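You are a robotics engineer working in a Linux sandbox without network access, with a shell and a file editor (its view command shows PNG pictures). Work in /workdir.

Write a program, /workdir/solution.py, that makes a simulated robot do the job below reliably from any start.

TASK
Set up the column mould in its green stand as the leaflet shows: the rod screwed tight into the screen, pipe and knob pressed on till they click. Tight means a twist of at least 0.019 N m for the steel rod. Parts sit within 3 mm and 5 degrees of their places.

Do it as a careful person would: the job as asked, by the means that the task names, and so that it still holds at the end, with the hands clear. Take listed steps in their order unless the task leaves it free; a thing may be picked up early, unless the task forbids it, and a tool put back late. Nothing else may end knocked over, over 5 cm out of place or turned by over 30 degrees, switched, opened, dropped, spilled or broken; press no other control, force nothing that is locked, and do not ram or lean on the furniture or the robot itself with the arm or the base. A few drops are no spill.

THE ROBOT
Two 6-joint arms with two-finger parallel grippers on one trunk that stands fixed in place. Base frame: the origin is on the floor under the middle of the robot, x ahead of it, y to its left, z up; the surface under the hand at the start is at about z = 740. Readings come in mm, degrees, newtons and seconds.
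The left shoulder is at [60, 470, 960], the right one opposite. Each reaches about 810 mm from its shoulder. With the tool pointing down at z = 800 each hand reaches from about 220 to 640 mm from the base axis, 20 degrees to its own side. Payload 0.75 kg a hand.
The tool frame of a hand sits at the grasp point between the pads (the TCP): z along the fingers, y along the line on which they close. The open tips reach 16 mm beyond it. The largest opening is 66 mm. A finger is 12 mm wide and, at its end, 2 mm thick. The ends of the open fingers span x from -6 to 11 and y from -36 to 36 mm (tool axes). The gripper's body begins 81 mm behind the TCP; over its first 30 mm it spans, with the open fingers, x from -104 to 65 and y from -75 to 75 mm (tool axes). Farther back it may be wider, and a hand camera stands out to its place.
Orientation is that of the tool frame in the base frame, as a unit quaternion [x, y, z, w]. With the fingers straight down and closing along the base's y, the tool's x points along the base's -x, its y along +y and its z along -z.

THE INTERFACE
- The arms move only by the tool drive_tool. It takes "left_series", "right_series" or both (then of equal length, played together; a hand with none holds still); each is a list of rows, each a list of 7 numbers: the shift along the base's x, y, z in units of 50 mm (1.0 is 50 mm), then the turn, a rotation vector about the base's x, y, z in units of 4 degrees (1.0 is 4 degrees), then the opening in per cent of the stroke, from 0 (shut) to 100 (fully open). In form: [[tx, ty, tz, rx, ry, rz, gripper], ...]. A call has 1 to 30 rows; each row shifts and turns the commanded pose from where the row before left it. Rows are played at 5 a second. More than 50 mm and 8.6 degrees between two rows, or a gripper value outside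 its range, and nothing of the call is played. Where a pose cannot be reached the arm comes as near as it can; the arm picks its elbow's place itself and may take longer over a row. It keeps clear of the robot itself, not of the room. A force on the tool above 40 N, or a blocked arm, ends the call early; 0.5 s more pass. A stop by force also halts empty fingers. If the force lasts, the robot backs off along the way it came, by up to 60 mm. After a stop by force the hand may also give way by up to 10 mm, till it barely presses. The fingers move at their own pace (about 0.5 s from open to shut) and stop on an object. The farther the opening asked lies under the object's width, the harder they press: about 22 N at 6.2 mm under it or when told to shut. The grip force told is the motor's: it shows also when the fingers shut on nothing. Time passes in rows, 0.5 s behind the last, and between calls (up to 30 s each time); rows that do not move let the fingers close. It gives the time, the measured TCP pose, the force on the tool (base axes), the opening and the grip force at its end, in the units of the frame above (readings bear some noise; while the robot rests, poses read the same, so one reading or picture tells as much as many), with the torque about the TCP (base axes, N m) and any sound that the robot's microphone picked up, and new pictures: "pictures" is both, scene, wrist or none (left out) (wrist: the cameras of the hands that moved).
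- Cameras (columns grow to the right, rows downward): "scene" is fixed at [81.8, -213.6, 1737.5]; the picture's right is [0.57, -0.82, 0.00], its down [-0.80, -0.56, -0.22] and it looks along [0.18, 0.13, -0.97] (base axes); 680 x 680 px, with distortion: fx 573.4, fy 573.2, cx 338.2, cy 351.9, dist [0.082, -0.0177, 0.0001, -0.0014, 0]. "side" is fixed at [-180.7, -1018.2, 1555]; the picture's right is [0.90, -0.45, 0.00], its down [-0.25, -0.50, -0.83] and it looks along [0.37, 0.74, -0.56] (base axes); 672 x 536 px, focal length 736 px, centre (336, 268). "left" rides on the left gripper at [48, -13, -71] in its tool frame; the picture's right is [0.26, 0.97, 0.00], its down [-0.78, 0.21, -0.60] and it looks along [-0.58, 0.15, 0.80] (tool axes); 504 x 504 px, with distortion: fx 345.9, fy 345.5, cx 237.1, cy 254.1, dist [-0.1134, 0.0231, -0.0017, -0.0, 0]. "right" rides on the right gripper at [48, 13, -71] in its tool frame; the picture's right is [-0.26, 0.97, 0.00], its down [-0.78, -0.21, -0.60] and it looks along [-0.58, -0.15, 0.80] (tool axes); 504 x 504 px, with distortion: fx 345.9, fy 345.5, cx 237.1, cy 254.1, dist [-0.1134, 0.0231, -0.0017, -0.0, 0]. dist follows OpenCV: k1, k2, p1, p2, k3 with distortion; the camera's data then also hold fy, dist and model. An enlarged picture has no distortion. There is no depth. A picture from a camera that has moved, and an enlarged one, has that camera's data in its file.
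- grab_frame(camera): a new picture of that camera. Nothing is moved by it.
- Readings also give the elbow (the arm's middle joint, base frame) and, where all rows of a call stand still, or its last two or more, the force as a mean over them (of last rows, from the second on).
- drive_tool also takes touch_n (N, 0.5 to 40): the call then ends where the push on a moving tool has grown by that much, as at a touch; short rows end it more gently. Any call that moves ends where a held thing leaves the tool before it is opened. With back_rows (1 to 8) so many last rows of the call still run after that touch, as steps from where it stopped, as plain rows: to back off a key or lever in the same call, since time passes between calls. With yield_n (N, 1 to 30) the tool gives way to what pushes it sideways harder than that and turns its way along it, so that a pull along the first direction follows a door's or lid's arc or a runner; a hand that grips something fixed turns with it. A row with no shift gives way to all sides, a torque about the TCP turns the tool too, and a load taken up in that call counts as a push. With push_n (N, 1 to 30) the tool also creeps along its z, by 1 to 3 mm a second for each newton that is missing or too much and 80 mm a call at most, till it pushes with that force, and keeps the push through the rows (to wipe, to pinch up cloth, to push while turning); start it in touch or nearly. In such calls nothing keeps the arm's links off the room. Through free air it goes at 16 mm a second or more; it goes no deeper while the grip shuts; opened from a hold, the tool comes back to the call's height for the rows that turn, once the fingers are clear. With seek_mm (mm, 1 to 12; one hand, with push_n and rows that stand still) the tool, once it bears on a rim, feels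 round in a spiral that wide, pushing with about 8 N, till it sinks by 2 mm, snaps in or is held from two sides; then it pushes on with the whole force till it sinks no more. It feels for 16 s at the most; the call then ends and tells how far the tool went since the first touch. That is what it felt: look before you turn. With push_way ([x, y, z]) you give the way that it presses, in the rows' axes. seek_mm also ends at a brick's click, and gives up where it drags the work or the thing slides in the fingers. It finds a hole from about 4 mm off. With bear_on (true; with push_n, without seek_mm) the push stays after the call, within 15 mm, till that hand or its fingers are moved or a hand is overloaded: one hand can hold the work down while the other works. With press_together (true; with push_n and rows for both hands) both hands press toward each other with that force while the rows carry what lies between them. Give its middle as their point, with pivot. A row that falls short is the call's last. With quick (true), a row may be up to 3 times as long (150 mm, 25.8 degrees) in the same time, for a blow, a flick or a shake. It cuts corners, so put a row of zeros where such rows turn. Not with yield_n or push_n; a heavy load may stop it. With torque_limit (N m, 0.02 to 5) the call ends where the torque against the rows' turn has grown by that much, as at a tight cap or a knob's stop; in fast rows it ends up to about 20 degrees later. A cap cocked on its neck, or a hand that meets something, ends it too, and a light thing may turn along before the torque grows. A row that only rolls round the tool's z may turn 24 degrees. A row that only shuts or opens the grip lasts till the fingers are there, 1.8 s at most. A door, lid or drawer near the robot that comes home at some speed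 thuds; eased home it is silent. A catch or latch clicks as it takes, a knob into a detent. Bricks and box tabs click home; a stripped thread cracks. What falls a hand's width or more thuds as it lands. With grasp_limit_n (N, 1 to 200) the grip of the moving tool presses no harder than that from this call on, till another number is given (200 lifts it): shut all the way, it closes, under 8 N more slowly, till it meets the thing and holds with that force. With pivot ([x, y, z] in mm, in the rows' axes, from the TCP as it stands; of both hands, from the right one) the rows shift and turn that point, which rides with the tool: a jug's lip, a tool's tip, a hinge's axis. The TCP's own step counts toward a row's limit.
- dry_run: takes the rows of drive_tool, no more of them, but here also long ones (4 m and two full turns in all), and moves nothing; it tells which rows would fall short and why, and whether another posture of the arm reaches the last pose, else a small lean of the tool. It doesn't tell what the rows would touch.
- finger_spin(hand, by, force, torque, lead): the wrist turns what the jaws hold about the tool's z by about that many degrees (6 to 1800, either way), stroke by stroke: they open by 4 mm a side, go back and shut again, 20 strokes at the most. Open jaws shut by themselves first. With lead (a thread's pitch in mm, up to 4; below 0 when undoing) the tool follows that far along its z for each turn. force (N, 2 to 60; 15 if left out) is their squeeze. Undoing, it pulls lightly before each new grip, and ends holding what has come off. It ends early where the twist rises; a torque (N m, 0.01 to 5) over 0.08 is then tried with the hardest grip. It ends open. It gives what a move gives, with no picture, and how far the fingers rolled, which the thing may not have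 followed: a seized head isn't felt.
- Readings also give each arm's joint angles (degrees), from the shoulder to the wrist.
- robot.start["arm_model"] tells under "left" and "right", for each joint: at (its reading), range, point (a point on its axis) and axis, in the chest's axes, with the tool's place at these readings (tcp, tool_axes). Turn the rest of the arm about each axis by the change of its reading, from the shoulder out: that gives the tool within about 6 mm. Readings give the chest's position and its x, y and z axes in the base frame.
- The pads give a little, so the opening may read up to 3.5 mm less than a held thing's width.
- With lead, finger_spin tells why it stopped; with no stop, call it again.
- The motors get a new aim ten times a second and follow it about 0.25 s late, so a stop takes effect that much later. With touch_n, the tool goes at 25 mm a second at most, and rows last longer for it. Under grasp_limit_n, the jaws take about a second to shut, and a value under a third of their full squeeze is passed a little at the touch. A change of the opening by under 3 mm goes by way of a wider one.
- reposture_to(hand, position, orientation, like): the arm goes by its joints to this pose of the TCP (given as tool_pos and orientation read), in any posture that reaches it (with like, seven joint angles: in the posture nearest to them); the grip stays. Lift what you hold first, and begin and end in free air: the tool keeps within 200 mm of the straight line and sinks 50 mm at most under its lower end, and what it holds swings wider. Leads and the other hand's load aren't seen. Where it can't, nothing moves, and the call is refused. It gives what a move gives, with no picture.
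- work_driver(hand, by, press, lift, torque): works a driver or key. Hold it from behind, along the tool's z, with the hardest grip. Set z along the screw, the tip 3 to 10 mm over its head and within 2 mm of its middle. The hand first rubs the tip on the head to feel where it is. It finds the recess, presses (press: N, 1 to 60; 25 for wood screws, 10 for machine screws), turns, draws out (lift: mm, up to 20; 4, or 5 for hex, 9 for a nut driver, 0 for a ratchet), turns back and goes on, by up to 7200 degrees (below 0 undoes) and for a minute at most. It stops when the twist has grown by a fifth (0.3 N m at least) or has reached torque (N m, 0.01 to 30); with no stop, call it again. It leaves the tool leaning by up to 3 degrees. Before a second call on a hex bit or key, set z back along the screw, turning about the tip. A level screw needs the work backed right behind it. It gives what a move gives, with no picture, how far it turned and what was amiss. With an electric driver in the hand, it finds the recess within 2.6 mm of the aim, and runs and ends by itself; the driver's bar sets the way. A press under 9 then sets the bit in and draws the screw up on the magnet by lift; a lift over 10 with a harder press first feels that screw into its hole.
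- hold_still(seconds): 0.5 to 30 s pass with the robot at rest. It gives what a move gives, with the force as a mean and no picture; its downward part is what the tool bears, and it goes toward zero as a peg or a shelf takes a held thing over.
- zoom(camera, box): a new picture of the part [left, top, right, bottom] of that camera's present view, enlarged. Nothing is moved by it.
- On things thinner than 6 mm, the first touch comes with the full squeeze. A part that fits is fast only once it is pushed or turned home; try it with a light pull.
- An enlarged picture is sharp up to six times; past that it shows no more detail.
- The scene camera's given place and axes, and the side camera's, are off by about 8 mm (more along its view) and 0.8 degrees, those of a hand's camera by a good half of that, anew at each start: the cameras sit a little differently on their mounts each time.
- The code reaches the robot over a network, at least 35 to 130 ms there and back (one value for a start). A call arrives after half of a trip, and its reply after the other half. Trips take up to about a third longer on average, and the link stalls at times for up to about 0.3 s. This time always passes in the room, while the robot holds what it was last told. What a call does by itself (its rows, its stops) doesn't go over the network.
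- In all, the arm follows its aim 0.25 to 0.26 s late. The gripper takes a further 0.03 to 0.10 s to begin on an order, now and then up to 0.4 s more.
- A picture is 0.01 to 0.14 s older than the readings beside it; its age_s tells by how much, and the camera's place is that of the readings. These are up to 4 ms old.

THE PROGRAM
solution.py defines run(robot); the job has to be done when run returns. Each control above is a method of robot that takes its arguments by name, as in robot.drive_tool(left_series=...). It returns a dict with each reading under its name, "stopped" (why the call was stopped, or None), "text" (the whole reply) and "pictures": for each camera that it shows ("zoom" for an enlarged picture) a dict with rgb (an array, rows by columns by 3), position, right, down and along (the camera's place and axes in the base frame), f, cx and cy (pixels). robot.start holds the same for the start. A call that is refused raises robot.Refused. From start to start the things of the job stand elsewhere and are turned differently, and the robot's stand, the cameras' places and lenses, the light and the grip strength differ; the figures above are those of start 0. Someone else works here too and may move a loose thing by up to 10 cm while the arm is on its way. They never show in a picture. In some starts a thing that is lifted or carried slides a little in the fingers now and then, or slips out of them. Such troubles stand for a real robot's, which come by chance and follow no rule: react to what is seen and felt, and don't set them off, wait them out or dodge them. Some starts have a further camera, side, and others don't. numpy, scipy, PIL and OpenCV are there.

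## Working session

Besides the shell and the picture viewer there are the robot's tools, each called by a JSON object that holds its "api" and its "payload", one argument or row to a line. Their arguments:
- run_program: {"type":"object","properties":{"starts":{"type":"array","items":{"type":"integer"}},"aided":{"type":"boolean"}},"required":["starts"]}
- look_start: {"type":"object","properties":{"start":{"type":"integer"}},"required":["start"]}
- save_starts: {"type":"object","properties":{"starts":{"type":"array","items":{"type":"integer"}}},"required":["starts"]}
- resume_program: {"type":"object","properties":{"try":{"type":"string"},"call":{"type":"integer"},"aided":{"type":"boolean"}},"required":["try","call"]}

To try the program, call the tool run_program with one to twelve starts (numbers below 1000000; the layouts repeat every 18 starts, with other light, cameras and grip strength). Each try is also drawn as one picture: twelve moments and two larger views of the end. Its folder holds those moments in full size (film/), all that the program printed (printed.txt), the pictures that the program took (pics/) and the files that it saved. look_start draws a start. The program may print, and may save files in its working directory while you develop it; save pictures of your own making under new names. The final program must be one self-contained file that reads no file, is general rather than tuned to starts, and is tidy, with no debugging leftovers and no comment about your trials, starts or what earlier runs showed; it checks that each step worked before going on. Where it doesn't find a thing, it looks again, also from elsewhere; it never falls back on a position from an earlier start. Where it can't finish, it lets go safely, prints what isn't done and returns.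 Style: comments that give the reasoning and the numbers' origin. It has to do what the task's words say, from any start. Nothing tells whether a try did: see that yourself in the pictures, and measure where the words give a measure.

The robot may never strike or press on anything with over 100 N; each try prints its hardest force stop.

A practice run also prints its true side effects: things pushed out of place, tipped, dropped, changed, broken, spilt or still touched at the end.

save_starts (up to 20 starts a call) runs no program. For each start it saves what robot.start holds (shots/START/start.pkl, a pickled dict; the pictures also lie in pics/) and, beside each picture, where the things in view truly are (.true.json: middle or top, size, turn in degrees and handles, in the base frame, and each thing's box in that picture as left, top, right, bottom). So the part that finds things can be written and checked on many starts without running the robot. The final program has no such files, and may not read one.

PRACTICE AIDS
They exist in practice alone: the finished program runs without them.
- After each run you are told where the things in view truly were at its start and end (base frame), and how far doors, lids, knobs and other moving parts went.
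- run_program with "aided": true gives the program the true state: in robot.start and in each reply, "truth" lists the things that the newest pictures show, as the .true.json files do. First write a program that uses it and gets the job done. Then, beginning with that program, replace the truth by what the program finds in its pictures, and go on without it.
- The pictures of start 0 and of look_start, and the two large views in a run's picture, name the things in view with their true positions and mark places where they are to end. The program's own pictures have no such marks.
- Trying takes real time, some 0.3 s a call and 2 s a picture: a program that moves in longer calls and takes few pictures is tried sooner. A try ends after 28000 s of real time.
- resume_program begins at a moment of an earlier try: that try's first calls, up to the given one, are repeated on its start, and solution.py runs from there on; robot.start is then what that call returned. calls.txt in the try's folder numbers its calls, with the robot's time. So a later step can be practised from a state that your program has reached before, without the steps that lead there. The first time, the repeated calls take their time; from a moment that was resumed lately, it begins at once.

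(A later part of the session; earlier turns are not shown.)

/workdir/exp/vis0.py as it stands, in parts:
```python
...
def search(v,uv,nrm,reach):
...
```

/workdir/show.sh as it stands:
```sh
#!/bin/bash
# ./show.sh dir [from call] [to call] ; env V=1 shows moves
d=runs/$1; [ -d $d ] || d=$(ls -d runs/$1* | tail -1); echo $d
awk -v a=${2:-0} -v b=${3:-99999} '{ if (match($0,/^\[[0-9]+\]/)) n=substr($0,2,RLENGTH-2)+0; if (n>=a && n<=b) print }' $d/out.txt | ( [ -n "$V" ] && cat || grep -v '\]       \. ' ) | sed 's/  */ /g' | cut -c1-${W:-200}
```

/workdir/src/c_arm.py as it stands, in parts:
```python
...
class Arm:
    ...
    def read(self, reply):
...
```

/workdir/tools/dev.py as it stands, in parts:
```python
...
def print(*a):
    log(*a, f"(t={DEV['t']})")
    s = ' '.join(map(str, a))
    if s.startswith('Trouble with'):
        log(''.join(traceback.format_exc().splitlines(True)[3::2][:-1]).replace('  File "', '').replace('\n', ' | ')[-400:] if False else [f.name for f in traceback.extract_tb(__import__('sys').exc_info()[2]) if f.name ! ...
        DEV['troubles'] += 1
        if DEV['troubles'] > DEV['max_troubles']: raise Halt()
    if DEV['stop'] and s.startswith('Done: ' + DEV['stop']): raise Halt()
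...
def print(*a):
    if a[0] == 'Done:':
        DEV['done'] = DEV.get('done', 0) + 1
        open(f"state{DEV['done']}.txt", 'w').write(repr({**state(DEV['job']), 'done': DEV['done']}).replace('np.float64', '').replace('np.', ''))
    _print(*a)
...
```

```bash
cd /workdir && W=190 ./show.sh 043_start6 395 440; echo; V=1 W=190 ./show.sh 043_start2 470 600 | grep -v '\. n \|\. b '
```

```text
runs/043_start6
[397] survey pipe bias [4.3 0.6] {'holder': [573, -233], 'stand': [17, -10], 'pipe': [6, -11], 'guide': [13, -7], 'collar': [6, -11], 'knob': [11, -7]}
[397] plan pipe [533.4 171.7]->[533.4 171.7] left cost 0.8 lean 25 yaw 0
[397] plan pipe [533.4 171.7]->[411.8 -95.7] left cost 5.6 lean 45 yaw 45
[397] plan pipe [533.4 171.7]->[533.4 171.7] left cost 0.8 lean 25 yaw 0
[402] fit pipe [524.9 187.3 734.7] tilt [0.1 3.8] q 1.00 n 144 moved [13.5 -0.4 -5.3] | pipe [527.0, 183.0] z740.0 t0 y-100.0
[403] fit pipe [524.8 187.4 734.2] tilt [0.3 3.8] q 1.00 n 306 moved [-0. 0.1 -0.5] | pipe [527.0, 183.0] z740.0 t0 y-100.0
[403] skew left [ 3.8 -0.3 0. ]
[405] fit pipe [530.6 192.1 738.2] tilt [0. 0.2] q 0.99 n 182 moved [ 5.1 -6. 1. ] | pipe [527.0, 183.0] z740.0 t0 y-100.0
[414] feed pipe to 95: 92.7 n 8 miss [-1.3 1.2] push -1.7 | pipe [527.0, 183.0] z740.0 t0 y-100.0
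[416] grip left 0 -> 50.8
[418] fit pipe [530.8 191.9 758.5] tilt [ 0.1 -0. ] q 0.99 n 209 moved [-0.1 0.1 0.2] | pipe [528.0, 183.0] z760.0 t0 y-100.0
[418] load pipe pinch [-0.4 -0. 0.4] h 90.7 axis [-44.5 -0. ] w 50.8
[418] viewpoint [-195.8 125.5 0. ] yaw 0 doubt 73.49
[423] fit pipe [215.1 31.4 971.5] tilt [ 0.4 -1.3] q 0.99 n 168 moved [-0.5 0.6 -0.2] | pipe [215.0, 24.0] z972.0 t5 y-170.0
[423] load pipe pinch [-0.1 -0.1 0.1] h 90.9 axis [-45.2 0.1] w 50.9
[423] fit mould to rod [ 412.7 -108.1 744.9] tilt [-0.3 -0.3] q 0.22 n 23 moved [ 0.9 -12.5 4.9] | stand [395.0, -86.0] z740.0 t0 y-89.0
[423] Trouble with the pipe in the cup: the stand is not seen near its place (t=580.3)
[423] ['run', '<lambda>', 'put_in', 'lay_in', 'bring', 'carry_over', 'sight']
[423] viewpoint [-195.8 125.5 -0.1] yaw 0 doubt 77.66
[426] fit pipe [215.5 29. 976.3] tilt [0.2 0. ] q 0.98 n 168 moved [-0. 0. 0.] | pipe [214.0, 22.0] z976.0 t5 y-169.0
[426] load pipe pinch [-0.2 -0.1 0.2] h 90.9 axis [-45.2 0.1] w 50.8
[426] fit mould to rod [ 410.4 -104.2 742.4] tilt [-0.3 -0. ] q 0.22 n 21 moved [-1.4 -8.5 2.4] | stand [395.0, -86.0] z740.0 t0 y-89.0
[426] Trouble with the pipe in the cup: the stand is not seen near its place (t=584.3)
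[426] ['run', '<lambda>', 'put_in', 'lay_in', 'bring', 'carry_over', 'sight']
[431] survey stand bias [4.3 0.6] {'holder': [573, -233], 'stand': [17, -10], 'guide': [13, -7], 'collar': [6, -11], 'knob': [11, -7]}
[431] viewpoint [-195.8 125.5 -0.2] yaw 0 doubt 75.92
[436] fit pipe [215.8 28.5 977.6] tilt [-0.1 0. ] q 0.98 n 168 moved [-0.1 0.1 -0. ] | pipe [215.0, 22.0] z977.0 t6 y-170.0
[436] load pipe pinch [-0.2 -0.1 0.2] h 90.9 axis [-45.3 0.1] w 50.8
[436] fit mould to rod [419.9 -83.3 740.7] tilt [-0.2 -0.2] q 0.23 n 28 moved [ 8.1 12.4 0.7] | stand [395.0, -86.0] z740.0 t0 y-89.0
[436] Trouble with the pipe in the cup: the stand is not seen near its place (t=602.3)
[436] ['run', '<lambda>', 'put_in', 'lay_in', 'bring', 'carry_over', 'sight']
[436] plan pipe [411.8 -95.7]->[411.8 -95.7] right cost 1.3 lean 30 yaw 0
[436] plan pipe [414.3 210.6]->[411.8 -95.7] left cost 5.6 lean 45 yaw -60
[436] plan pipe [414.3 240.6]->[411.8 -95.7] left cost 5.6 lean 45 yaw -60
[436] plan pipe [444.3 210.6]->[411.8 -95.7] left cost 5.6 lean 45 yaw -60
[436] plan pipe [444.3 240.6]->[411.8 -95.7] left cost 5.6 lean 45 yaw -60
[436] plan pipe [414.3 270.6]->[411.8 -95.7] left cost 5.6 lean 45 yaw 60
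[436] plan pipe [474.3 210.6]->[411.8 -95.7] left cost 5.6 lean 45 yaw -60
[436] plan pipe [444.3 270.6]->[411.8 -95.7] left cost 5.6 lean 45 yaw -60
[436] plan pipe [474.3 240.6]->[411.8 -95.7] left cost 5.6 lean 45 yaw -60
[436] plan pipe [414.3 300.6]->[411.8 -95.7] left cost 5.6 lean 45 yaw 60
[436] plan pipe [504.3 210.6]->[411.8 -95.7] left cost 5.6 lean 45 yaw -60
[436] plan pipe [474.3 270.6]->[411.8 -95.7] left cost 5.6 lean 45 yaw -60
[436] plan pipe [444.3 300.6]->[411.8 -95.7] left cost 5.6 lean 45 yaw -60
[436] plan pipe [504.3 240.6]->[411.8 -95.7] left cost 5.6 lean 45 yaw -60
[436] plan pipe [414.3 330.6]->[411.8 -95.7] left cost 5.6 lean 45 yaw -60
[436] plan pipe [414.3 180.6]->[411.8 -95.7] left cost 5.6 lean 45 yaw -60
[436] plan pipe [534.3 210.6]->[411.8 -95.7] left cost 5.6 lean 45 yaw 60
[436] plan pipe [474.3 300.6]->[411.8 -95.7] left cost 5.6 lean 45 yaw -60
[436] plan pipe [504.3 270.6]->[411.8 -95.7] left cost 5.6 lean 45 yaw -60
[436] plan pipe [444.3 330.6]->[411.8 -95.7] left cost 5.6 lean 45 yaw -60
[436] plan pipe [534.3 240.6]->[411.8 -95.7] left cost 5.6 lean 45 yaw -60
[436] plan pipe [564.3 180.6]->[411.8 -95.7] left cost 5.6 lean 45 yaw -45
[436] plan pipe [414.3 360.6]->[411.8 -95.7] left cost 5.6 lean 45 yaw -60
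[436] plan pipe [564.3 210.6]->[411.8 -95.7] left cost 5.5 lean 45 yaw 45
[436] plan pipe [384.3 270.6]->[411.8 -95.7] left cost 5.6 lean 45 yaw -60
[436] plan pipe [534.3 180.6]->[411.8 -95.7] left cost 5.6 lean 45 yaw 45
[436] plan pipe [504.3 300.6]->[411.8 -95.7] left cost 5.6 lean 45 yaw -60
[436] plan pipe [474.3 330.6]->[411.8 -95.7] left cost 5.6 lean 45 yaw -60
[436] plan pipe [534.3 270.6]->[411.8 -95.7] left cost 5.6 lean 45 yaw -60
[436] plan pipe [444.3 360.6]->[411.8 -95.7] left cost 5.6 lean 45 yaw -60
[436] plan pipe [564.3 240.6]->[411.8 -95.7] left cost 5.6 lean 45 yaw 45
[436] plan pipe [414.3 390.6]->[411.8 -95.7] left cost 5.6 lean 45 yaw 60
[436] plan pipe [384.3 300.6]->[411.8 -95.7] left cost 5.6 lean 45 yaw 60
[436] plan pipe [504.3 330.6]->[411.8 -95.7] left cost 5.6 lean 45 yaw -60
[436] plan pipe [534.3 300.6]->[411.8 -95.7] left cost 5.6 lean 45 yaw -60
[436] plan pipe [474.3 360.6]->[411.8 -95.7] left cost 5.6 lean 45 yaw -60
[436] plan pipe [564.3 270.6]->[411.8 -95.7] left cost 5.6 lean 45 yaw -60
[436] plan pipe [594.3 210.6]->[411.8 -95.7] left cost 5.7 lean 45 yaw -45
[436] plan pipe [444.3 390.6]->[411.8 -95.7] left cost 5.6 lean 45 yaw -60
[436] plan pipe [594.3 240.6]->[411.8 -95.7] left cost 5.6 lean 45 yaw -45
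[436] plan pipe [534.3 330.6]->[411.8 -95.7] left cost 5.6 lean 45 yaw -60
[436] plan pipe [504.3 360.6]->[411.8 -95.7] left cost 5.6 lean 45 yaw -60
[436] plan pipe [384.3 330.6]->[411.8 -95.7] left cost 5.6 lean 45 yaw -60
[436] plan pipe [564.3 300.6]->[411.8 -95.7] left cost 5.6 lean 45 yaw -60
[436] plan pipe [474.3 390.6]->[411.8 -95.7] left cost 5.6 lean 45 yaw 60
[436] plan pipe [594.3 180.6]->[411.8 -95.7] left cost 6.0 lean 45 yaw -45
[436] plan pipe [564.3 150.6]->[411.8 -95.7] left cost 5.8 lean 45 yaw 45
[436] plan pipe [594.3 270.6]->[411.8 -95.7] left cost 5.5 lean 45 yaw -45
[436] plan pipe [534.3 360.6]->[411.8 -95.7] left cost 5.6 lean 45 yaw -60
[436] plan pipe [564.3 330.6]->[411.8 -95.7] left cost 5.6 lean 45 yaw -60
[436] plan pipe [504.3 390.6]->[411.8 -95.7] left cost 5.6 lean 45 yaw -60
[436] plan pipe [384.3 360.6]->[411.8 -95.7] left cost 5.7 lean 45 yaw -60
[436] plan pipe [504.3 180.6]->[411.8 -95.7] left cost 5.6 lean 45 yaw -60
[436] plan pipe [594.3 300.6]->[411.8 -95.7] left cost 5.6 lean 45 yaw -45
[436] plan pipe [474.3 420.6]->[411.8 -95.7] left cost 5.6 lean 45 yaw 60
[436] plan pipe [384.3 210.6]->[411.8 -95.7] left cost 5.6 lean 45 yaw -60
[436] plan pipe [564.3 360.6]->[411.8 -95.7] left cost 5.6 lean 45 yaw -60
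[436] plan pipe [534.3 390.6]->[411.8 -95.7] left cost 5.6 lean 45 yaw -60
[436] plan pipe [444.3 180.6]->[411.8 -95.7] left cost 5.6 lean 45 yaw -60
[436] plan pipe [594.3 330.6]->[411.8 -95.7] left cost 5.6 lean 45 yaw -45
[436] plan pipe [504.3 420.6]->[411.8 -95.7] left cost 5.6 lean 45 yaw -60
[436] plan pipe [624.3 270.6]->[411.8 -95.7] left cost 5.8 lean 45 yaw -45
[436] plan pipe [624.3 300.6]->[411.8 -95.7] left cost 5.6 lean 45 yaw -45
[436] plan pipe [594.3 150.6]->[411.8 -95.7] left cost 5.9 lean 45 yaw -30
[436] plan pipe [624.3 240.6]->[411.8 -95.7] left cost 6.0 lean 45 yaw -45
[436] plan pipe [564.3 390.6]->[411.8 -95.7] left cost 5.6 lean 45 yaw -60
[436] plan pipe [594.3 360.6]->[411.8 -95.7] left cost 5.7 lean 45 yaw -60
[436] plan pipe [534.3 420.6]->[411.8 -95.7] left cost 5.6 lean 45 yaw -60
[436] plan pipe [624.3 330.6]->[411.8 -95.7] left cost 5.6 lean 45 yaw -45
[436] plan pipe [474.3 180.6]->[411.8 -95.7] left cost 5.6 lean 45 yaw -60
[436] plan pipe [594.3 390.6]->[411.8 -95.7] left cost 5.6 lean 45 yaw -60
[436] plan pipe [564.3 420.6]->[411.8 -95.7] left cost 5.6 lean 45 yaw -60
[436] plan pipe [624.3 360.6]->[411.8 -95.7] left cost 5.5 lean 45 yaw 45
[436] plan pipe [534.3 450.6]->[411.8 -95.7] left cost 5.6 lean 45 yaw -60
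[436] plan pipe [624.3 210.6]->[411.8 -95.7] left cost 5.9 lean 45 yaw 30
[436] plan pipe [594.3 420.6]->[411.8 -95.7] left cost 5.6 lean 45 yaw -60
[436] plan pipe [624.3 390.6]->[411.8 -95.7] left cost 5.5 lean 45 yaw 45
[436] plan pipe [564.3 450.6]->[411.8 -95.7] left cost 5.6 lean 45 yaw -60
[436] plan pipe [624.3 420.6]->[411.8 -95.7] left cost 5.5 lean 45 yaw -45
[436] plan pipe [594.3 450.6]->[411.8 -95.7] left cost 5.6 lean 45 yaw -60
[436] plan pipe [654.3 360.6]->[411.8 -95.7] left cost 5.9 lean 45 yaw -45
[436] plan pipe [654.3 330.6]->[411.8 -95.7] left cost 6.0 lean 45 yaw -45
[436] plan pipe [384.3 180.6]->[411.8 -95.7] left cost 5.6 lean 45 yaw -60
[436] plan pipe [654.3 390.6]->[411.8 -95.7] left cost 5.8 lean 45 yaw -45
[436] plan pipe [384.3 240.6]->[411.8 -95.7] left cost 5.6 lean 45 yaw 60
[436] plan pipe [654.3 300.6]->[411.8 -95.7] left cost 5.9 lean 45 yaw -30
[436] plan pipe [624.3 450.6]->[411.8 -95.7] left cost 5.5 lean 45 yaw 45
[436] plan pipe [624.3 180.6]->[411.8 -95.7] left cost 5.9 lean 45 yaw 30
[436] plan pipe [654.3 420.6]->[411.8 -95.7] left cost 5.7 lean 45 yaw 45
[436] plan pipe [594.3 120.6]->[411.8 -95.7] left cost 6.0 lean 45 yaw -30
[436] plan pipe [654.3 270.6]->[411.8 -95.7] left cost 5.9 lean 45 yaw -30
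[436] plan pipe [654.3 450.6]->[411.8 -95.7] left cost 5.7 lean 45 yaw -45
[436] plan pipe [444.3 420.6]->[411.8 -95.7] left cost 5.6 lean 45 yaw -60
[436] plan pipe [654.3 240.6]->[411.8 -95.7] left cost 6.0 lean 45 yaw -30
[436] plan pipe [594.3 480.6]->[411.8 -95.7] left cost 5.6 lean 45 yaw -60
[436] plan pipe [534.3 150.6]->[411.8 -95.7] left cost 5.5 lean 45 yaw -45
[436] plan pipe [624.3 150.6]->[411.8 -95.7] left cost 6.2 lean 45 yaw -30
[436] plan pipe [384.3 390.6]->[411.8 -95.7] left cost 5.7 lean 45 yaw -60
[436] plan pipe [624.3 480.6]->[411.8 -95.7] left cost 5.5 lean 45 yaw -45
[436] plan pipe [504.3 450.6]->[411.8 -95.7] left cost 5.6 lean 45 yaw -60
[436] plan pipe [564.3 120.6]->[411.8 -95.7] left cost 6.0 lean 45 yaw -30
[436] plan pipe [684.3 390.6]->[411.8 -95.7] left cost 5.9 lean 45 yaw -30
[436] plan pipe [684.3 420.6]->[411.8 -95.7] left cost 5.9 lean 45 yaw 30
[436] plan pipe [654.3 480.6]->[411.8 -95.7] left cost 5.7 lean 45 yaw -45
[436] plan pipe [684.3 360.6]->[411.8 -95.7] left cost 5.9 lean 45 yaw 30
[436] plan pipe [684.3 450.6]->[411.8 -95.7] left cost 5.9 lean 45 yaw -30
[436] plan pipe [684.3 330.6]->[411.8 -95.7] left cost 6.0 lean 45 yaw -30
[436] plan pipe [384.3 150.6]->[411.8 -95.7] right cost 4.6 lean 40 yaw 0
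[436] plan pipe [564.3 480.6]->[411.8 -95.7] left cost 5.6 lean 45 yaw -60
[436] plan pipe [594.3 90.6]->[411.8 -95.7] left cost 6.3 lean 45 yaw 15
[436] plan pipe [684.3 300.6]->[411.8 -95.7] left cost 6.1 lean 45 yaw 30
[436] plan pipe [624.3 120.6]->[411.8 -95.7] left cost 6.3 lean 45 yaw -15
[436] plan pipe [684.3 480.6]->[411.8 -95.7] left cost 5.9 lean 45 yaw 30
[436] plan pipe [684.3 270.6]->[411.8 -95.7] left cost 6.3 lean 45 yaw -15
[436] plan pipe [654.3 210.6]->[411.8 -95.7] left cost 6.2 lean 45 yaw 30
[436] plan pipe [414.3 150.6]->[411.8 -95.7] right cost 5.3 lean 45 yaw -0
[436] plan pipe [684.3 240.6]->[411.8 -95.7] left cost 6.3 lean 45 yaw -15
[436] plan pipe [714.3 420.6]->[411.8 -95.7] left cost 6.3 lean 45 yaw -15
[436] plan pipe [714.3 450.6]->[411.8 -95.7] left cost 6.3 lean 45 yaw 15
[436] plan pipe [714.3 390.6]->[411.8 -95.7] left cost 6.3 lean 45 yaw 15
[436] plan pipe [714.3 360.6]->[411.8 -95.7] left cost 6.3 lean 45 yaw 15
[436] plan pipe [594.3 60.6]->[411.8 -95.7] left cost 6.4 lean 45 yaw -15
[436] plan pipe [624.3 90.6]->[411.8 -95.7] left cost 6.5 lean 45 yaw 0
[436] plan pipe [714.3 330.6]->[411.8 -95.7] left cost 6.3 lean 45 yaw -15
[436] plan pipe [714.3 480.6]->[411.8 -95.7] left cost 6.3 lean 45 yaw -30
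[436] plan pipe [714.3 300.6]->[411.8 -95.7] left cost 6.4 lean 45 yaw -0
[436] plan pipe [564.3 90.6]->[411.8 -95.7] left cost 5.9 lean 45 yaw -30
[436] plan pipe [504.3 150.6]->[411.8 -95.7] left cost 5.7 lean 45 yaw 45
[436] plan pipe [714.3 270.6]->[411.8 -95.7] left cost 6.5 lean 45 yaw 0
[436] plan pipe [384.3 120.6]->[411.8 -95.7] right cost 3.5 lean 40 yaw 0
[436] plan pipe [444.3 150.6]->[411.8 -95.7] left cost 5.6 lean 45 yaw -60

runs/043_start2
[470] . move right [390.5 69.3 877.9] err [1.2 1.3 0.7] 0.3 F [3.3 3.9 5.5]
[477] feed pipe to 95: 93.3 n 7 miss [-0.7 -0.9] push 0.6 | pipe [389.0, 73.0] z740.0 t0 y133.0
[478] grip right 0 -> 51.0
[479] . move right [387.7 65.4 862.6] err [-1. -1.8 -7.8] 0.6 F [-1.9 -3. -8.9]
[480] fit pipe [389. 67.3 758.3] tilt [0.3 0.5] q 1.00 n 227 moved [-0.1 -0.8 -0. ] | pipe [387.0, 71.0] z756.0 t1 y134.0
[480] load pipe pinch [ 0.4 0. -0.2] h 93.2 axis [-29.9 -0. ] w 51.0
[480] viewpoint [ -73.2 -220.8 0. ] yaw -0 doubt 26.28
[481] . move right [320.7 -39.8 929.7] err [3.1 2.5 2.5] 0.3 F [ 8.6 13.1 -3.1]
[482] . move right [ 295.8 -179.5 1006.3] err [ 2.6 -0.2 1.5] 0.3 F [ 8. 11.2 1.4]
[483] . move right [ 338. -326.1 1078.5] err [ 0.2 -1.1 -3.8] 1.2 F [-0.2 2. -9.4]
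[484] . move right [ 338.8 -325.1 1082.9] err [ 1. -0.1 0.6] 0.4 F [ 1.6 1.5 -4.2]
[485] fit pipe [ 340.7 -322.9 978.7] tilt [0.2 0. ] q 0.97 n 168 moved [-0.1 -0.1 0.1] | pipe [340.0, -325.0] z974.0 t2 y121.0
[485] load pipe pinch [ 0.3 0. -0.1] h 93.2 axis [-29.9 0. ] w 51.0
[485] fit mould to rod [423.9 -87. 752.4] tilt [-1.1 -1.3] q 0.96 n 81 moved [10.6 14.9 12.4] | stand [401.0, -92.0] z740.0 t0 y2.0
[486] fit mould to rod [423.2 -87. 750.8] tilt [-1.2 -1.4] q 0.92 n 110 moved [-0.7 -0.1 -1.6] | stand [401.0, -92.0] z740.0 t0 y2.0
[486] skew right [-3.8 -2.3 0. ]
[487] . move right [ 411.2 -96.7 1079.3] err [-2.5 0.7 -4.3] 0.7 F [-10.9 -11.5 -10. ]
[488] . move right [ 413.2 -95.5 1076.3] err [-0.5 1.9 2.7] 0.2 F [2. 2.3 5.6]
[498] feed pipe to 60: 59.6 n 10 miss [0.8 0.3] push -1.4 | pipe [407.0, -101.0] z797.0 t19 y126.0
[502] feed pipe to 48: 48.2 n 4 miss [ 0.4 -0. ] push -0.8 | pipe [406.0, -101.0] z785.0 t18 y127.0
[503] fit pipe [411.8 -95. 797.1] tilt [ 2.4 -1.2] q 0.44 n 197 moved [-4.5 0.1 5.5] | pipe [406.0, -101.0] z785.0 t18 y127.0
[503] fit pipe [ 395.6 -118.2 797.2] tilt [12.8 13.9] q 0.96 n 146 moved [-7.4 -9.1 3.7] | pipe [406.0, -101.0] z785.0 t18 y127.0
[503] load pipe pinch [ 0.3 0. -0.4] h 92.6 axis [-49.5 0.5] w 50.7
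[504] . move left [ 318.7 390.1 1023.6] err [-0.1 -0.1 2.7] 0.7 F [12. -2.8 4.9]
[505] . move left [310.1 231.3 974.7] err [-5.2 1.1 -7.9] 1.0 F [-6.7 8.7 -1.9]
[506] . move left [307.4 70.2 938.7] err [-4.4 0. -5.6] 1.3 F [-7.4 11.2 -0.6]
[507] . move left [310.8 68.1 942.8] err [-1. -2.1 -1.5] 0.4 F [ 0.3 -1.1 -7.1]
[508] fit mould to rod [402.9 -88.3 739.4] tilt [ 0.1 -0.1] q 0.87 n 114 moved [-13. 6.8 -0.6] | stand [401.0, -92.0] z740.0 t0 y2.0
[509] fit mould to rod [402.7 -87.9 738.6] tilt [ 0.1 -0.1] q 0.89 n 134 moved [-0.2 0.3 -0.8] | stand [401.0, -92.0] z740.0 t0 y2.0
[509] skew left [-0.4 -0.4 0. ]
[510] fit pipe [ 397.5 -111.6 790.5] tilt [10.9 14. ] q 0.83 n 196 moved [14.9 -0.1 -2.3] | pipe [406.0, -101.0] z783.0 t18 y126.0
[510] fit mould to rod [402.8 -88.2 738.6] tilt [-0.1 -0. ] q 0.84 n 143 moved [-0.2 0.2 -0.5] | stand [401.0, -92.0] z740.0 t0 y2.0
[510] watch off (array([ -5.4, -23.3, 0.2]), np.float64(51.949892361353776)) moved [-16.5 0.2 1.7] | pipe [406.0, -101.0] z783.0 t18 y126.0; cup [401.0, -92.0] z754.0 t0 y14.0; screen [399.0
[510] takes pipe False off [ -5.4 -23.3] h 51.9<inf tilt 18.1
[511] . move right [ 398.1 -102. 902.3] err [-1.6 -1.9 -5.9] 3.4 F [11.4 10.2 -5. ]
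[512] . move right [ 402. -113.2 888. ] err [ 2.6 -13.2 -10.2] 4.9 F [3.4 0.5 0. ]
[513] fit pipe [ 402.7 -115. 785.6] tilt [2.4 3.7] q 0.97 n 149 moved [ 0.5 0.7 -0.1] | pipe [400.0, -105.0] z781.0 t3 y123.0
[513] load pipe pinch [ 0.4 0. -0.5] h 92.7 axis [-49.1 0.4] w 50.7
[514] fit mould to rod [400.9 -86.2 735.1] tilt [ 0.4 -0.4] q 0.94 n 111 moved [-2. 2.2 -4.9] | stand [401.0, -92.0] z740.0 t0 y2.0
[515] fit mould to rod [400.9 -86.3 734.3] tilt [ 0.4 -0.4] q 0.95 n 132 moved [ 0. -0.1 -0.8] | stand [401.0, -92.0] z740.0 t0 y2.0
[515] skew left [-0.8 -0.8 0. ]
[516] fit pipe [ 399.4 -104. 778. ] tilt [1.4 3.2] q 0.84 n 215 moved [-6.2 3.8 1.5] | pipe [399.0, -105.0] z781.0 t4 y123.0
[516] fit mould to rod [402.2 -87.5 735.8] tilt [ 0. -0.] q 0.90 n 143 moved [-0.1 0.1 -0.2] | stand [401.0, -92.0] z740.0 t0 y2.0
[516] watch off (array([ -2.8, -16.5, 0.2]), np.float64(42.167921326645015)) moved [ 5.4 -4.1 -1.8] | pipe [399.0, -105.0] z781.0 t4 y123.0; cup [400.0, -92.0] z754.0 t0 y14.0; screen [399.0
[516] takes pipe False off [ -2.8 -16.5] h 42.2<inf tilt 3.5
[517] !! drive_tool stopped=None ["right hand out of reach, approached as far as the arm can: row 1 (row 1: the arm can't take that pose from this posture; short by 6.0 mm and 1.0 degrees)"]
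[517] . move right [ 403.6 -114.5 887.8] err [ 0.8 -12.2 -18.7] 3.5 F [ 4.8 3.2 -2.9]
[518] . move right [ 401. -104.9 892.9] err [-1.5 -2.6 -3.6] 2.1 F [-2.7 -4. 1.3]
[519] fit pipe [ 401.9 -104. 790.5] tilt [2.3 2.2] q 0.99 n 148 moved [0. 0. 0.] | pipe [398.0, -95.0] z787.0 t2 y122.0
[519] load pipe pinch [ 0.4 0. -0.5] h 92.7 axis [-49. 0.4] w 50.7
[520] fit mould to rod [400.8 -86.1 733.4] tilt [ 0.2 -0.4] q 0.91 n 113 moved [-1.5 1.6 -6.6] | stand [401.0, -92.0] z740.0 t0 y2.0
[521] fit mould to rod [400.9 -86.2 732.9] tilt [ 0.2 -0.2] q 0.91 n 133 moved [ 0.2 -0.2 -0.6] | stand [401.0, -92.0] z740.0 t0 y2.0
[521] skew left [-1.1 -1. 0. ]
[522] fit pipe [397.8 -91.9 782. ] tilt [1.4 1.6] q 0.81 n 217 moved [-0.9 0.3 1. ] | pipe [398.0, -95.0] z788.0 t2 y122.0
[522] fit mould to rod [401.6 -87.1 733.6] tilt [0. 0.] q 0.90 n 143 moved [ 0. 0.1 -0.2] | stand [401.0, -92.0] z740.0 t0 y2.0
[522] watch off (array([-3.8, -4.8, 0.1]), np.float64(48.44439073923253)) moved [ 0.1 -0.7 -1.3] | pipe [398.0, -95.0] z788.0 t2 y122.0; cup [400.0, -92.0] z754.0 t0 y14.0; screen [399.0, -9
[522] takes pipe False off [-3.8 -4.8] h 48.4<inf tilt 2.1
[523] !! drive_tool stopped=None ['right hand out of reach, approached as far as the arm can: row 2 (row 2: joint 4 at its end (1 is at the shoulder); short by 8.0 mm and 2.0 degrees)']
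[523] . move right [ 403.8 -103.4 902.3] err [ 1.2 -0.5 -2.9] 1.1 F [ 0.1 1.4 -2.2]
[524] . move right [ 405.2 -103.2 902.9] err [ 2.7 -0.2 7.7] 3.4 F [3.4 2.7 5.8]
[528] feed pipe to 48: 47.2 n 4 miss [-1.1 -0.2] push -0.9 | pipe [399.0, -92.0] z787.0 t3 y122.0
[529] fit pipe [406.3 -99.4 789.2] tilt [-0.7 -1.6] q 0.99 n 149 moved [ 0.1 -0. 0. ] | pipe [399.0, -92.0] z787.0 t3 y122.0
[529] load pipe pinch [ 0.4 0. -0.4] h 92.7 axis [-49. 0.5] w 50.7
[530] fit mould to rod [400.2 -85.6 731.5] tilt [ 0.2 -0.3] q 0.90 n 117 moved [-1.3 1.5 -8.5] | stand [401.0, -92.0] z740.0 t0 y2.0
[531] fit mould to rod [400.4 -85.9 730.8] tilt [ 0.2 -0.2] q 0.93 n 135 moved [ 0.2 -0.3 -0.8] | stand [401.0, -92.0] z740.0 t0 y2.0
[531] skew left [-1.3 -1.1 0. ]
[532] fit pipe [399.8 -85.5 779.2] tilt [-1.2 -2.2] q 0.80 n 218 moved [-2.7 1. 0.3] | pipe [399.0, -92.0] z787.0 t2 y122.0
[532] fit mould to rod [401. -86.8 731.6] tilt [0. 0.] q 0.89 n 142 moved [ 0. 0. -0.1] | stand [401.0, -92.0] z740.0 t0 y2.0
[532] watch off (array([-1.2, 1.2, -0. ]), np.float64(47.62793431190498)) moved [ 2.3 -1.4 -0.4] | pipe [399.0, -92.0] z787.0 t2 y122.0; cup [400.0, -92.0] z754.0 t0 y14.0; screen [399.0, -9
[532] takes pipe True off [-2.9 1.2] h 47.6<inf tilt 2.5
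[539] feed pipe to 34: 33.3 n 7 miss [-0.3 -0.9] push -3.9 | pipe [401.0, -95.0] z773.0 t1 y122.0
[540] fit pipe [ 407.3 -103.3 774.8] tilt [ 0.4 -0.6] q 0.99 n 146 moved [-1.5 -1.7 -0. ] | pipe [401.0, -95.0] z773.0 t1 y122.0
[540] load pipe pinch [ 0.4 0. -0.5] h 92.7 axis [-50.4 0.6] w 50.7
[540] takes pipe True off [-0.1 -2.5] h 33.3<36.5 tilt 1.2
[550] feed pipe to 20: 20.7 n 10 miss [1.1 1.3] push 0.7 | pipe [401.0, -91.0] z761.0 t0 y123.0
[555] feed pipe to -20: -0.5 n 5 miss [1.3 1.1] push 8.3 | pipe [401.0, -91.0] z761.0 t0 y123.0
[556] . move right [ 403.7 -105.3 863.9] err [-0.3 -0.5 0.3] 0.5 F [3.2 3.2 6.1]
[557] grip right 66 -> 65.8
[558] . move right [ 409.8 -106.7 916.4] err [ 5.6 -2.9 -4.6] 1.5 F [-0.9 -1.5 -8.3]
[559] fit rod [ 404.6 -102.7 776.6] tilt [1. 0.5] q 0.86 n 202 moved [-2.9 -2. 0. ] | rod [400.0, -96.0] z775.0 t0 y136.0
[560] . move right [ 394.7 -101.1 905.9] err [-7.3 5. -1. ] 1.8 F [-0.2 2.3 5.3]
[564] grip right 0 -> 6.7
[566] . move right [ 413.3 -101.6 914.8] err [6.6 3. 2.7] 2.2 F [ 9. 12. -6.4]
[566] stir | rod [409.0, -91.0] z788.0 t4 y127.0; screen [403.0, -93.0] z769.0 t4 y-105.0; pipe [402.0, -93.0] z759.0 t0 y120.0; cup [402.0, -92.0] z754.0 t0 y13.0
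[572] feed mould to rod to 27: 34.1 n 6 miss [2.4 2.8] push 3.0 | 
[573] grip right 66 -> 65.8
[574] fit pipe [ 406.2 -102.5 759.9] tilt [0.9 0.5] q 0.98 n 187 moved [-1.1 -1.6 0.4] | pipe [400.0, -92.0] z759.0 t0 y123.0
[575] . move right [ 384.3 -122.6 839.8] err [-18.4 -16.2 -25.2] 9.5 F [-4.9 -3.5 3.6]
[579] grip right 0 -> 50.7
[581] !! drive_tool stopped=None ['heard: snap']
[581] feed pipe to -20: -1.2 n 2 miss [0.7 0.9] push 2.8 | pipe [402.0, -92.0] z758.0 t1 y123.0
[582] grip right 66 -> 65.7
[583] . move right [434.5 -87.6 900.8] err [30.5 18.1 32.5] 13.4 F [-1.6 -1.6 -7.3]
[584] fit pipe [405.3 -99.5 759.2] tilt [1. 0.3] q 0.99 n 74 moved [-2. 1.4 -0.3] | pipe [402.0, -92.0] z758.0 t0 y123.0
[584] takes pipe True off [-2. 1.4] h 17.7<20.5 tilt 0.6
[585] . move right [ 432.5 -88.1 1001.4] err [-2. -0.5 -5.6] 2.3 F [ 0.2 -0.5 -6.6]
[585] Done: the pipe in the cup (t=795.2)
[585] Done: the pipe clicked home (t=795.2)
[586] . move left [316.9 146.8 967.6] err [ 4.3 -1.7 5.4] 1.3 F [ 8.6 -11.1 -1.9]
[587] . move left [ 318. 311.6 1002. ] err [1.7 2.4 0.9] 1.3 F [ 9.1 -7.5 0.4]
[588] . move left [ 319.9 470.8 1034.6] err [-0.1 0.9 -5.3] 1.1 F [-9.7 -1.4 -7.2]
[589] . move left [ 320.9 470.6 1040.1] err [0.9 0.7 0.2] 0.5 F [ 1.1 0.4 -9.1]
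[590] . move right [ 454.8 -102.6 1182.4] err [ 44.8 61.9 141. ] 46.0 F [10.7 9.5 2.8]
[591] !! drive_tool stopped=None ['right hand out of reach, approached as far as the arm can: row 12 (row 12: joint 4 at its end (1 is at the shoulder); short by 9.0 mm and 3.0 degrees)']
[591] . move right [ 365.4 -254.4 1414.3] err [ 0.4 62.9 372.9] 138.3 F [9.5 7.7 5. ]
[592] . move right [ 311.8 -477.5 1040.3] err [-8.2 -7.4 -1.1] 0.7 F [-8.5 2.1 -6.6]
[593] . move right [ 319.4 -469.5 1036.7] err [-0.6 0.6 -3.2] 0.8 F [-9.3 -1.1 -5.8]
[594] survey guide bias [ 7.1 -16.8] {'holder': [4, -12], 'stand': [10, -9], 'collar': [5, -11], 'knob': [6, -7], 'guide': [4, -7]}
[594] plan guide [ 422.1 -473.1]->[ 422.1 -473.1] right cost 0.0 lean 0 yaw 0
[594] plan guide [ 422.1 -473.1]->[ 410.8 -100.6] right cost 0.5 lean 10 yaw 0
[594] plan guide [ 422.1 -473.1]->[ 422.1 -473.1] right cost 0.0 lean 0 yaw 0
[595] . move right [ 336.5 -469.8 988.8] err [ 0.7 0.5 -0.2] 0.3 F [0.9 0.6 6.7]
[596] . move right [ 378.8 -471. 837.1] err [-6. 1.8 -8.6] 0.6 F [3.9 0.2 6.3]
[597] . move right [ 382.2 -473.1 845.3] err [-2.6 -0.3 -0.4] 0.3 F [-2.3 -0.3 -9.9]
[598] fit guide [ 424. -472.8 741. ] tilt [-2.4 0.9] q 0.93 n 191 moved [ 3.9 -3.7 1. ] | guide [418.0, -466.0] z740.0 t0 y141.0
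[599] fit guide [ 423.4 -472.7 741.2] tilt [-2.3 1.2] q 0.94 n 356 moved [-0.7 0.1 0.1] | guide [418.0, -466.0] z740.0 t0 y141.0
[599] skew right [-2.6 0. 0.1]
[600] . move right [ 415.9 -468.6 793.5] err [-4.3 2. -8.4] 0.7 F [-9.7 -0.9 3.9]
```

View /workdir/runs/043_start6/film.png

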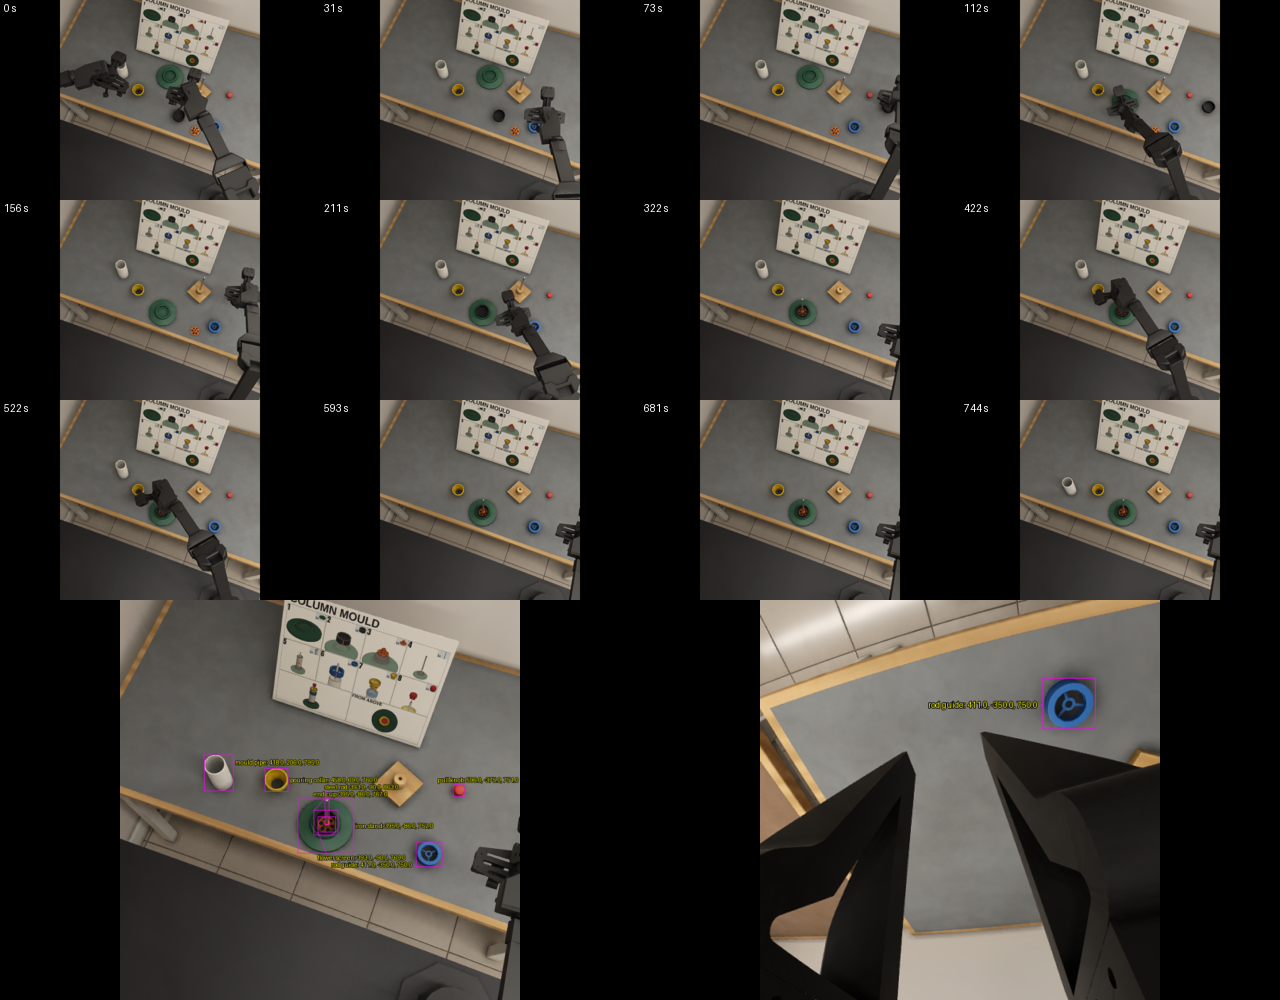

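```bash
cd /workdir && mkdir -p old/v7 && cp src/* old/v7/ && cat > exp/sightstat.py <<'EOF'
import re,sys,glob,numpy as np
np.set_printoptions(precision=0,suppress=True)
for d in sorted(glob.glob(f'runs/{sys.argv[1]}_*')):
    L=open(d+'/out.txt').read().split('\n'); out=[]
    for i,l in enumerate(L):
        if ' skew ' in l and 'fit mould' in L[i-1]:
            m=re.search(r'fit mould to (\w+) \[([^\]]*)\].*\| stand \[([^\]]*)\]',L[i-1])
            if m:
                p=np.array(m[2].split(),float); t=np.r_[np.array(m[3].split(','),float),740]
                out.append(f"{m[1][:3]}{l.split()[2][0].upper()}{(p-t).round().astype(int).tolist()}".replace(' ',''))
        m=re.search(r"survey (\w+) bias \[([^\]]*)\].*'stand': \[([^\]]*)\]",l)
        if m and m[1] in('holder','cup','knob'): out.append(f"MAP[{m[3]}]".replace(' ',''))
    print(d,' '.join(out))
EOF
python3 exp/sightstat.py 043; cat runs/043_start2/printed.txt | tail -12 | cut -c1-300; grep -h viewpoint runs/043_start{2,4,13}/out.txt; nproc
```

```text
runs/043_start13 MAP[22,6] staR[0,-4,-1] staR[1,-4,0] staR[3,-7,0] MAP[6,-5] staR[6,-10,-2] cupL[4,6,3] scrR[1,6,5] rodR[-8,-9,1] rodL[2,7,2] rodR[4,-15,-7] pipR[-7,-6,1] guiL[4,10,2] MAP[9,-6] colR[-10,-9,0]
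runs/043_start2 MAP[-3,6] staR[0,-6,-3] staR[3,-7,-1] staR[7,-8,1] MAP[10,-10] staL[4,5,-2] cupR[-1,-1,1] scrR[0,1,3] rodR[0,0,-3] rodR[22,5,11] rodL[2,4,-1] rodL[0,6,-6] rodL[0,6,-7] rodL[-1,6,-9] pipR[-14,-1,2] guiL[2,7,-3] MAP[11,-10] colR[-8,3,1]
runs/043_start4 MAP[-25,-5] staL[6,13,-6] staL[6,9,-4] staL[13,12,-1] MAP[10,10] staL[4,7,-4] cupR[0,-3,0] scrR[2,0,4] rodR[-2,-4,-7] rodL[5,-5,2] rodR[6,-13,-5] rodR[7,-11,-2] pipR[-8,-5,2] guiL[13,24,-5] MAP[12,9] colR[0,6,2]
runs/043_start6 MAP[2,-9] staR[2,-10,-10] staR[3,-8,-8] staR[18,-16,-2] MAP[16,-9] staR[3,-10,-2] cupR[4,-8,-2] scrR[4,-8,-3] rodR[4,-10,0]
done 14 troubles 0 calls 767 t 1016.6 cpu 129
[141]   viewpoint [0. 0. 0.] yaw 45 doubt 0.12
[203]   viewpoint [0. 0. 0.] yaw -0 doubt 0.19
[265]   viewpoint [  0.6 -25.    0. ] yaw -315 doubt 1.20
[480]   viewpoint [ -73.2 -220.8    0. ] yaw -0 doubt 26.28
[610]   viewpoint [0. 0. 0.] yaw 0 doubt 1.22
[680]   viewpoint [-129.7   20.1   -0.3] yaw 0 doubt 1.66
[731]   viewpoint [0. 0. 0.] yaw -0 doubt 0.25
[117]   viewpoint [0. 0. 0.] yaw -0 doubt 0.10
[163]   viewpoint [0. 0. 0.] yaw -0 doubt 0.22
[226]   viewpoint [  2.9 -24.8   0. ] yaw -315 doubt 1.14
[432]   viewpoint [-192.2  131.    -0.9] yaw 0 doubt 72.96
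[544]   viewpoint [0. 0. 0.] yaw 0 doubt 1.28
[614]   viewpoint [-68.5  17.7  -0.5] yaw 0 doubt 1.44
[665]   viewpoint [0. 0. 0.] yaw -0 doubt 0.49
[670]   viewpoint [0. 0. 0.] yaw 30 doubt 0.46
[67]   viewpoint [0. 0. 0.] yaw -30 doubt 0.13
[113]   viewpoint [0. 0. 0.] yaw 0 doubt 0.32
[175]   viewpoint [  6.  -24.3   0. ] yaw -315 doubt 1.40
[404]   viewpoint [  1.  232.6  -0.7] yaw -0 doubt 28.33
[509]   viewpoint [0. 0. 0.] yaw 0 doubt 1.39
[573]   viewpoint [-10.7  22.6   0. ] yaw -0 doubt 1.60
[626]   viewpoint [0. 0. 0.] yaw -0 doubt 0.30
2
```

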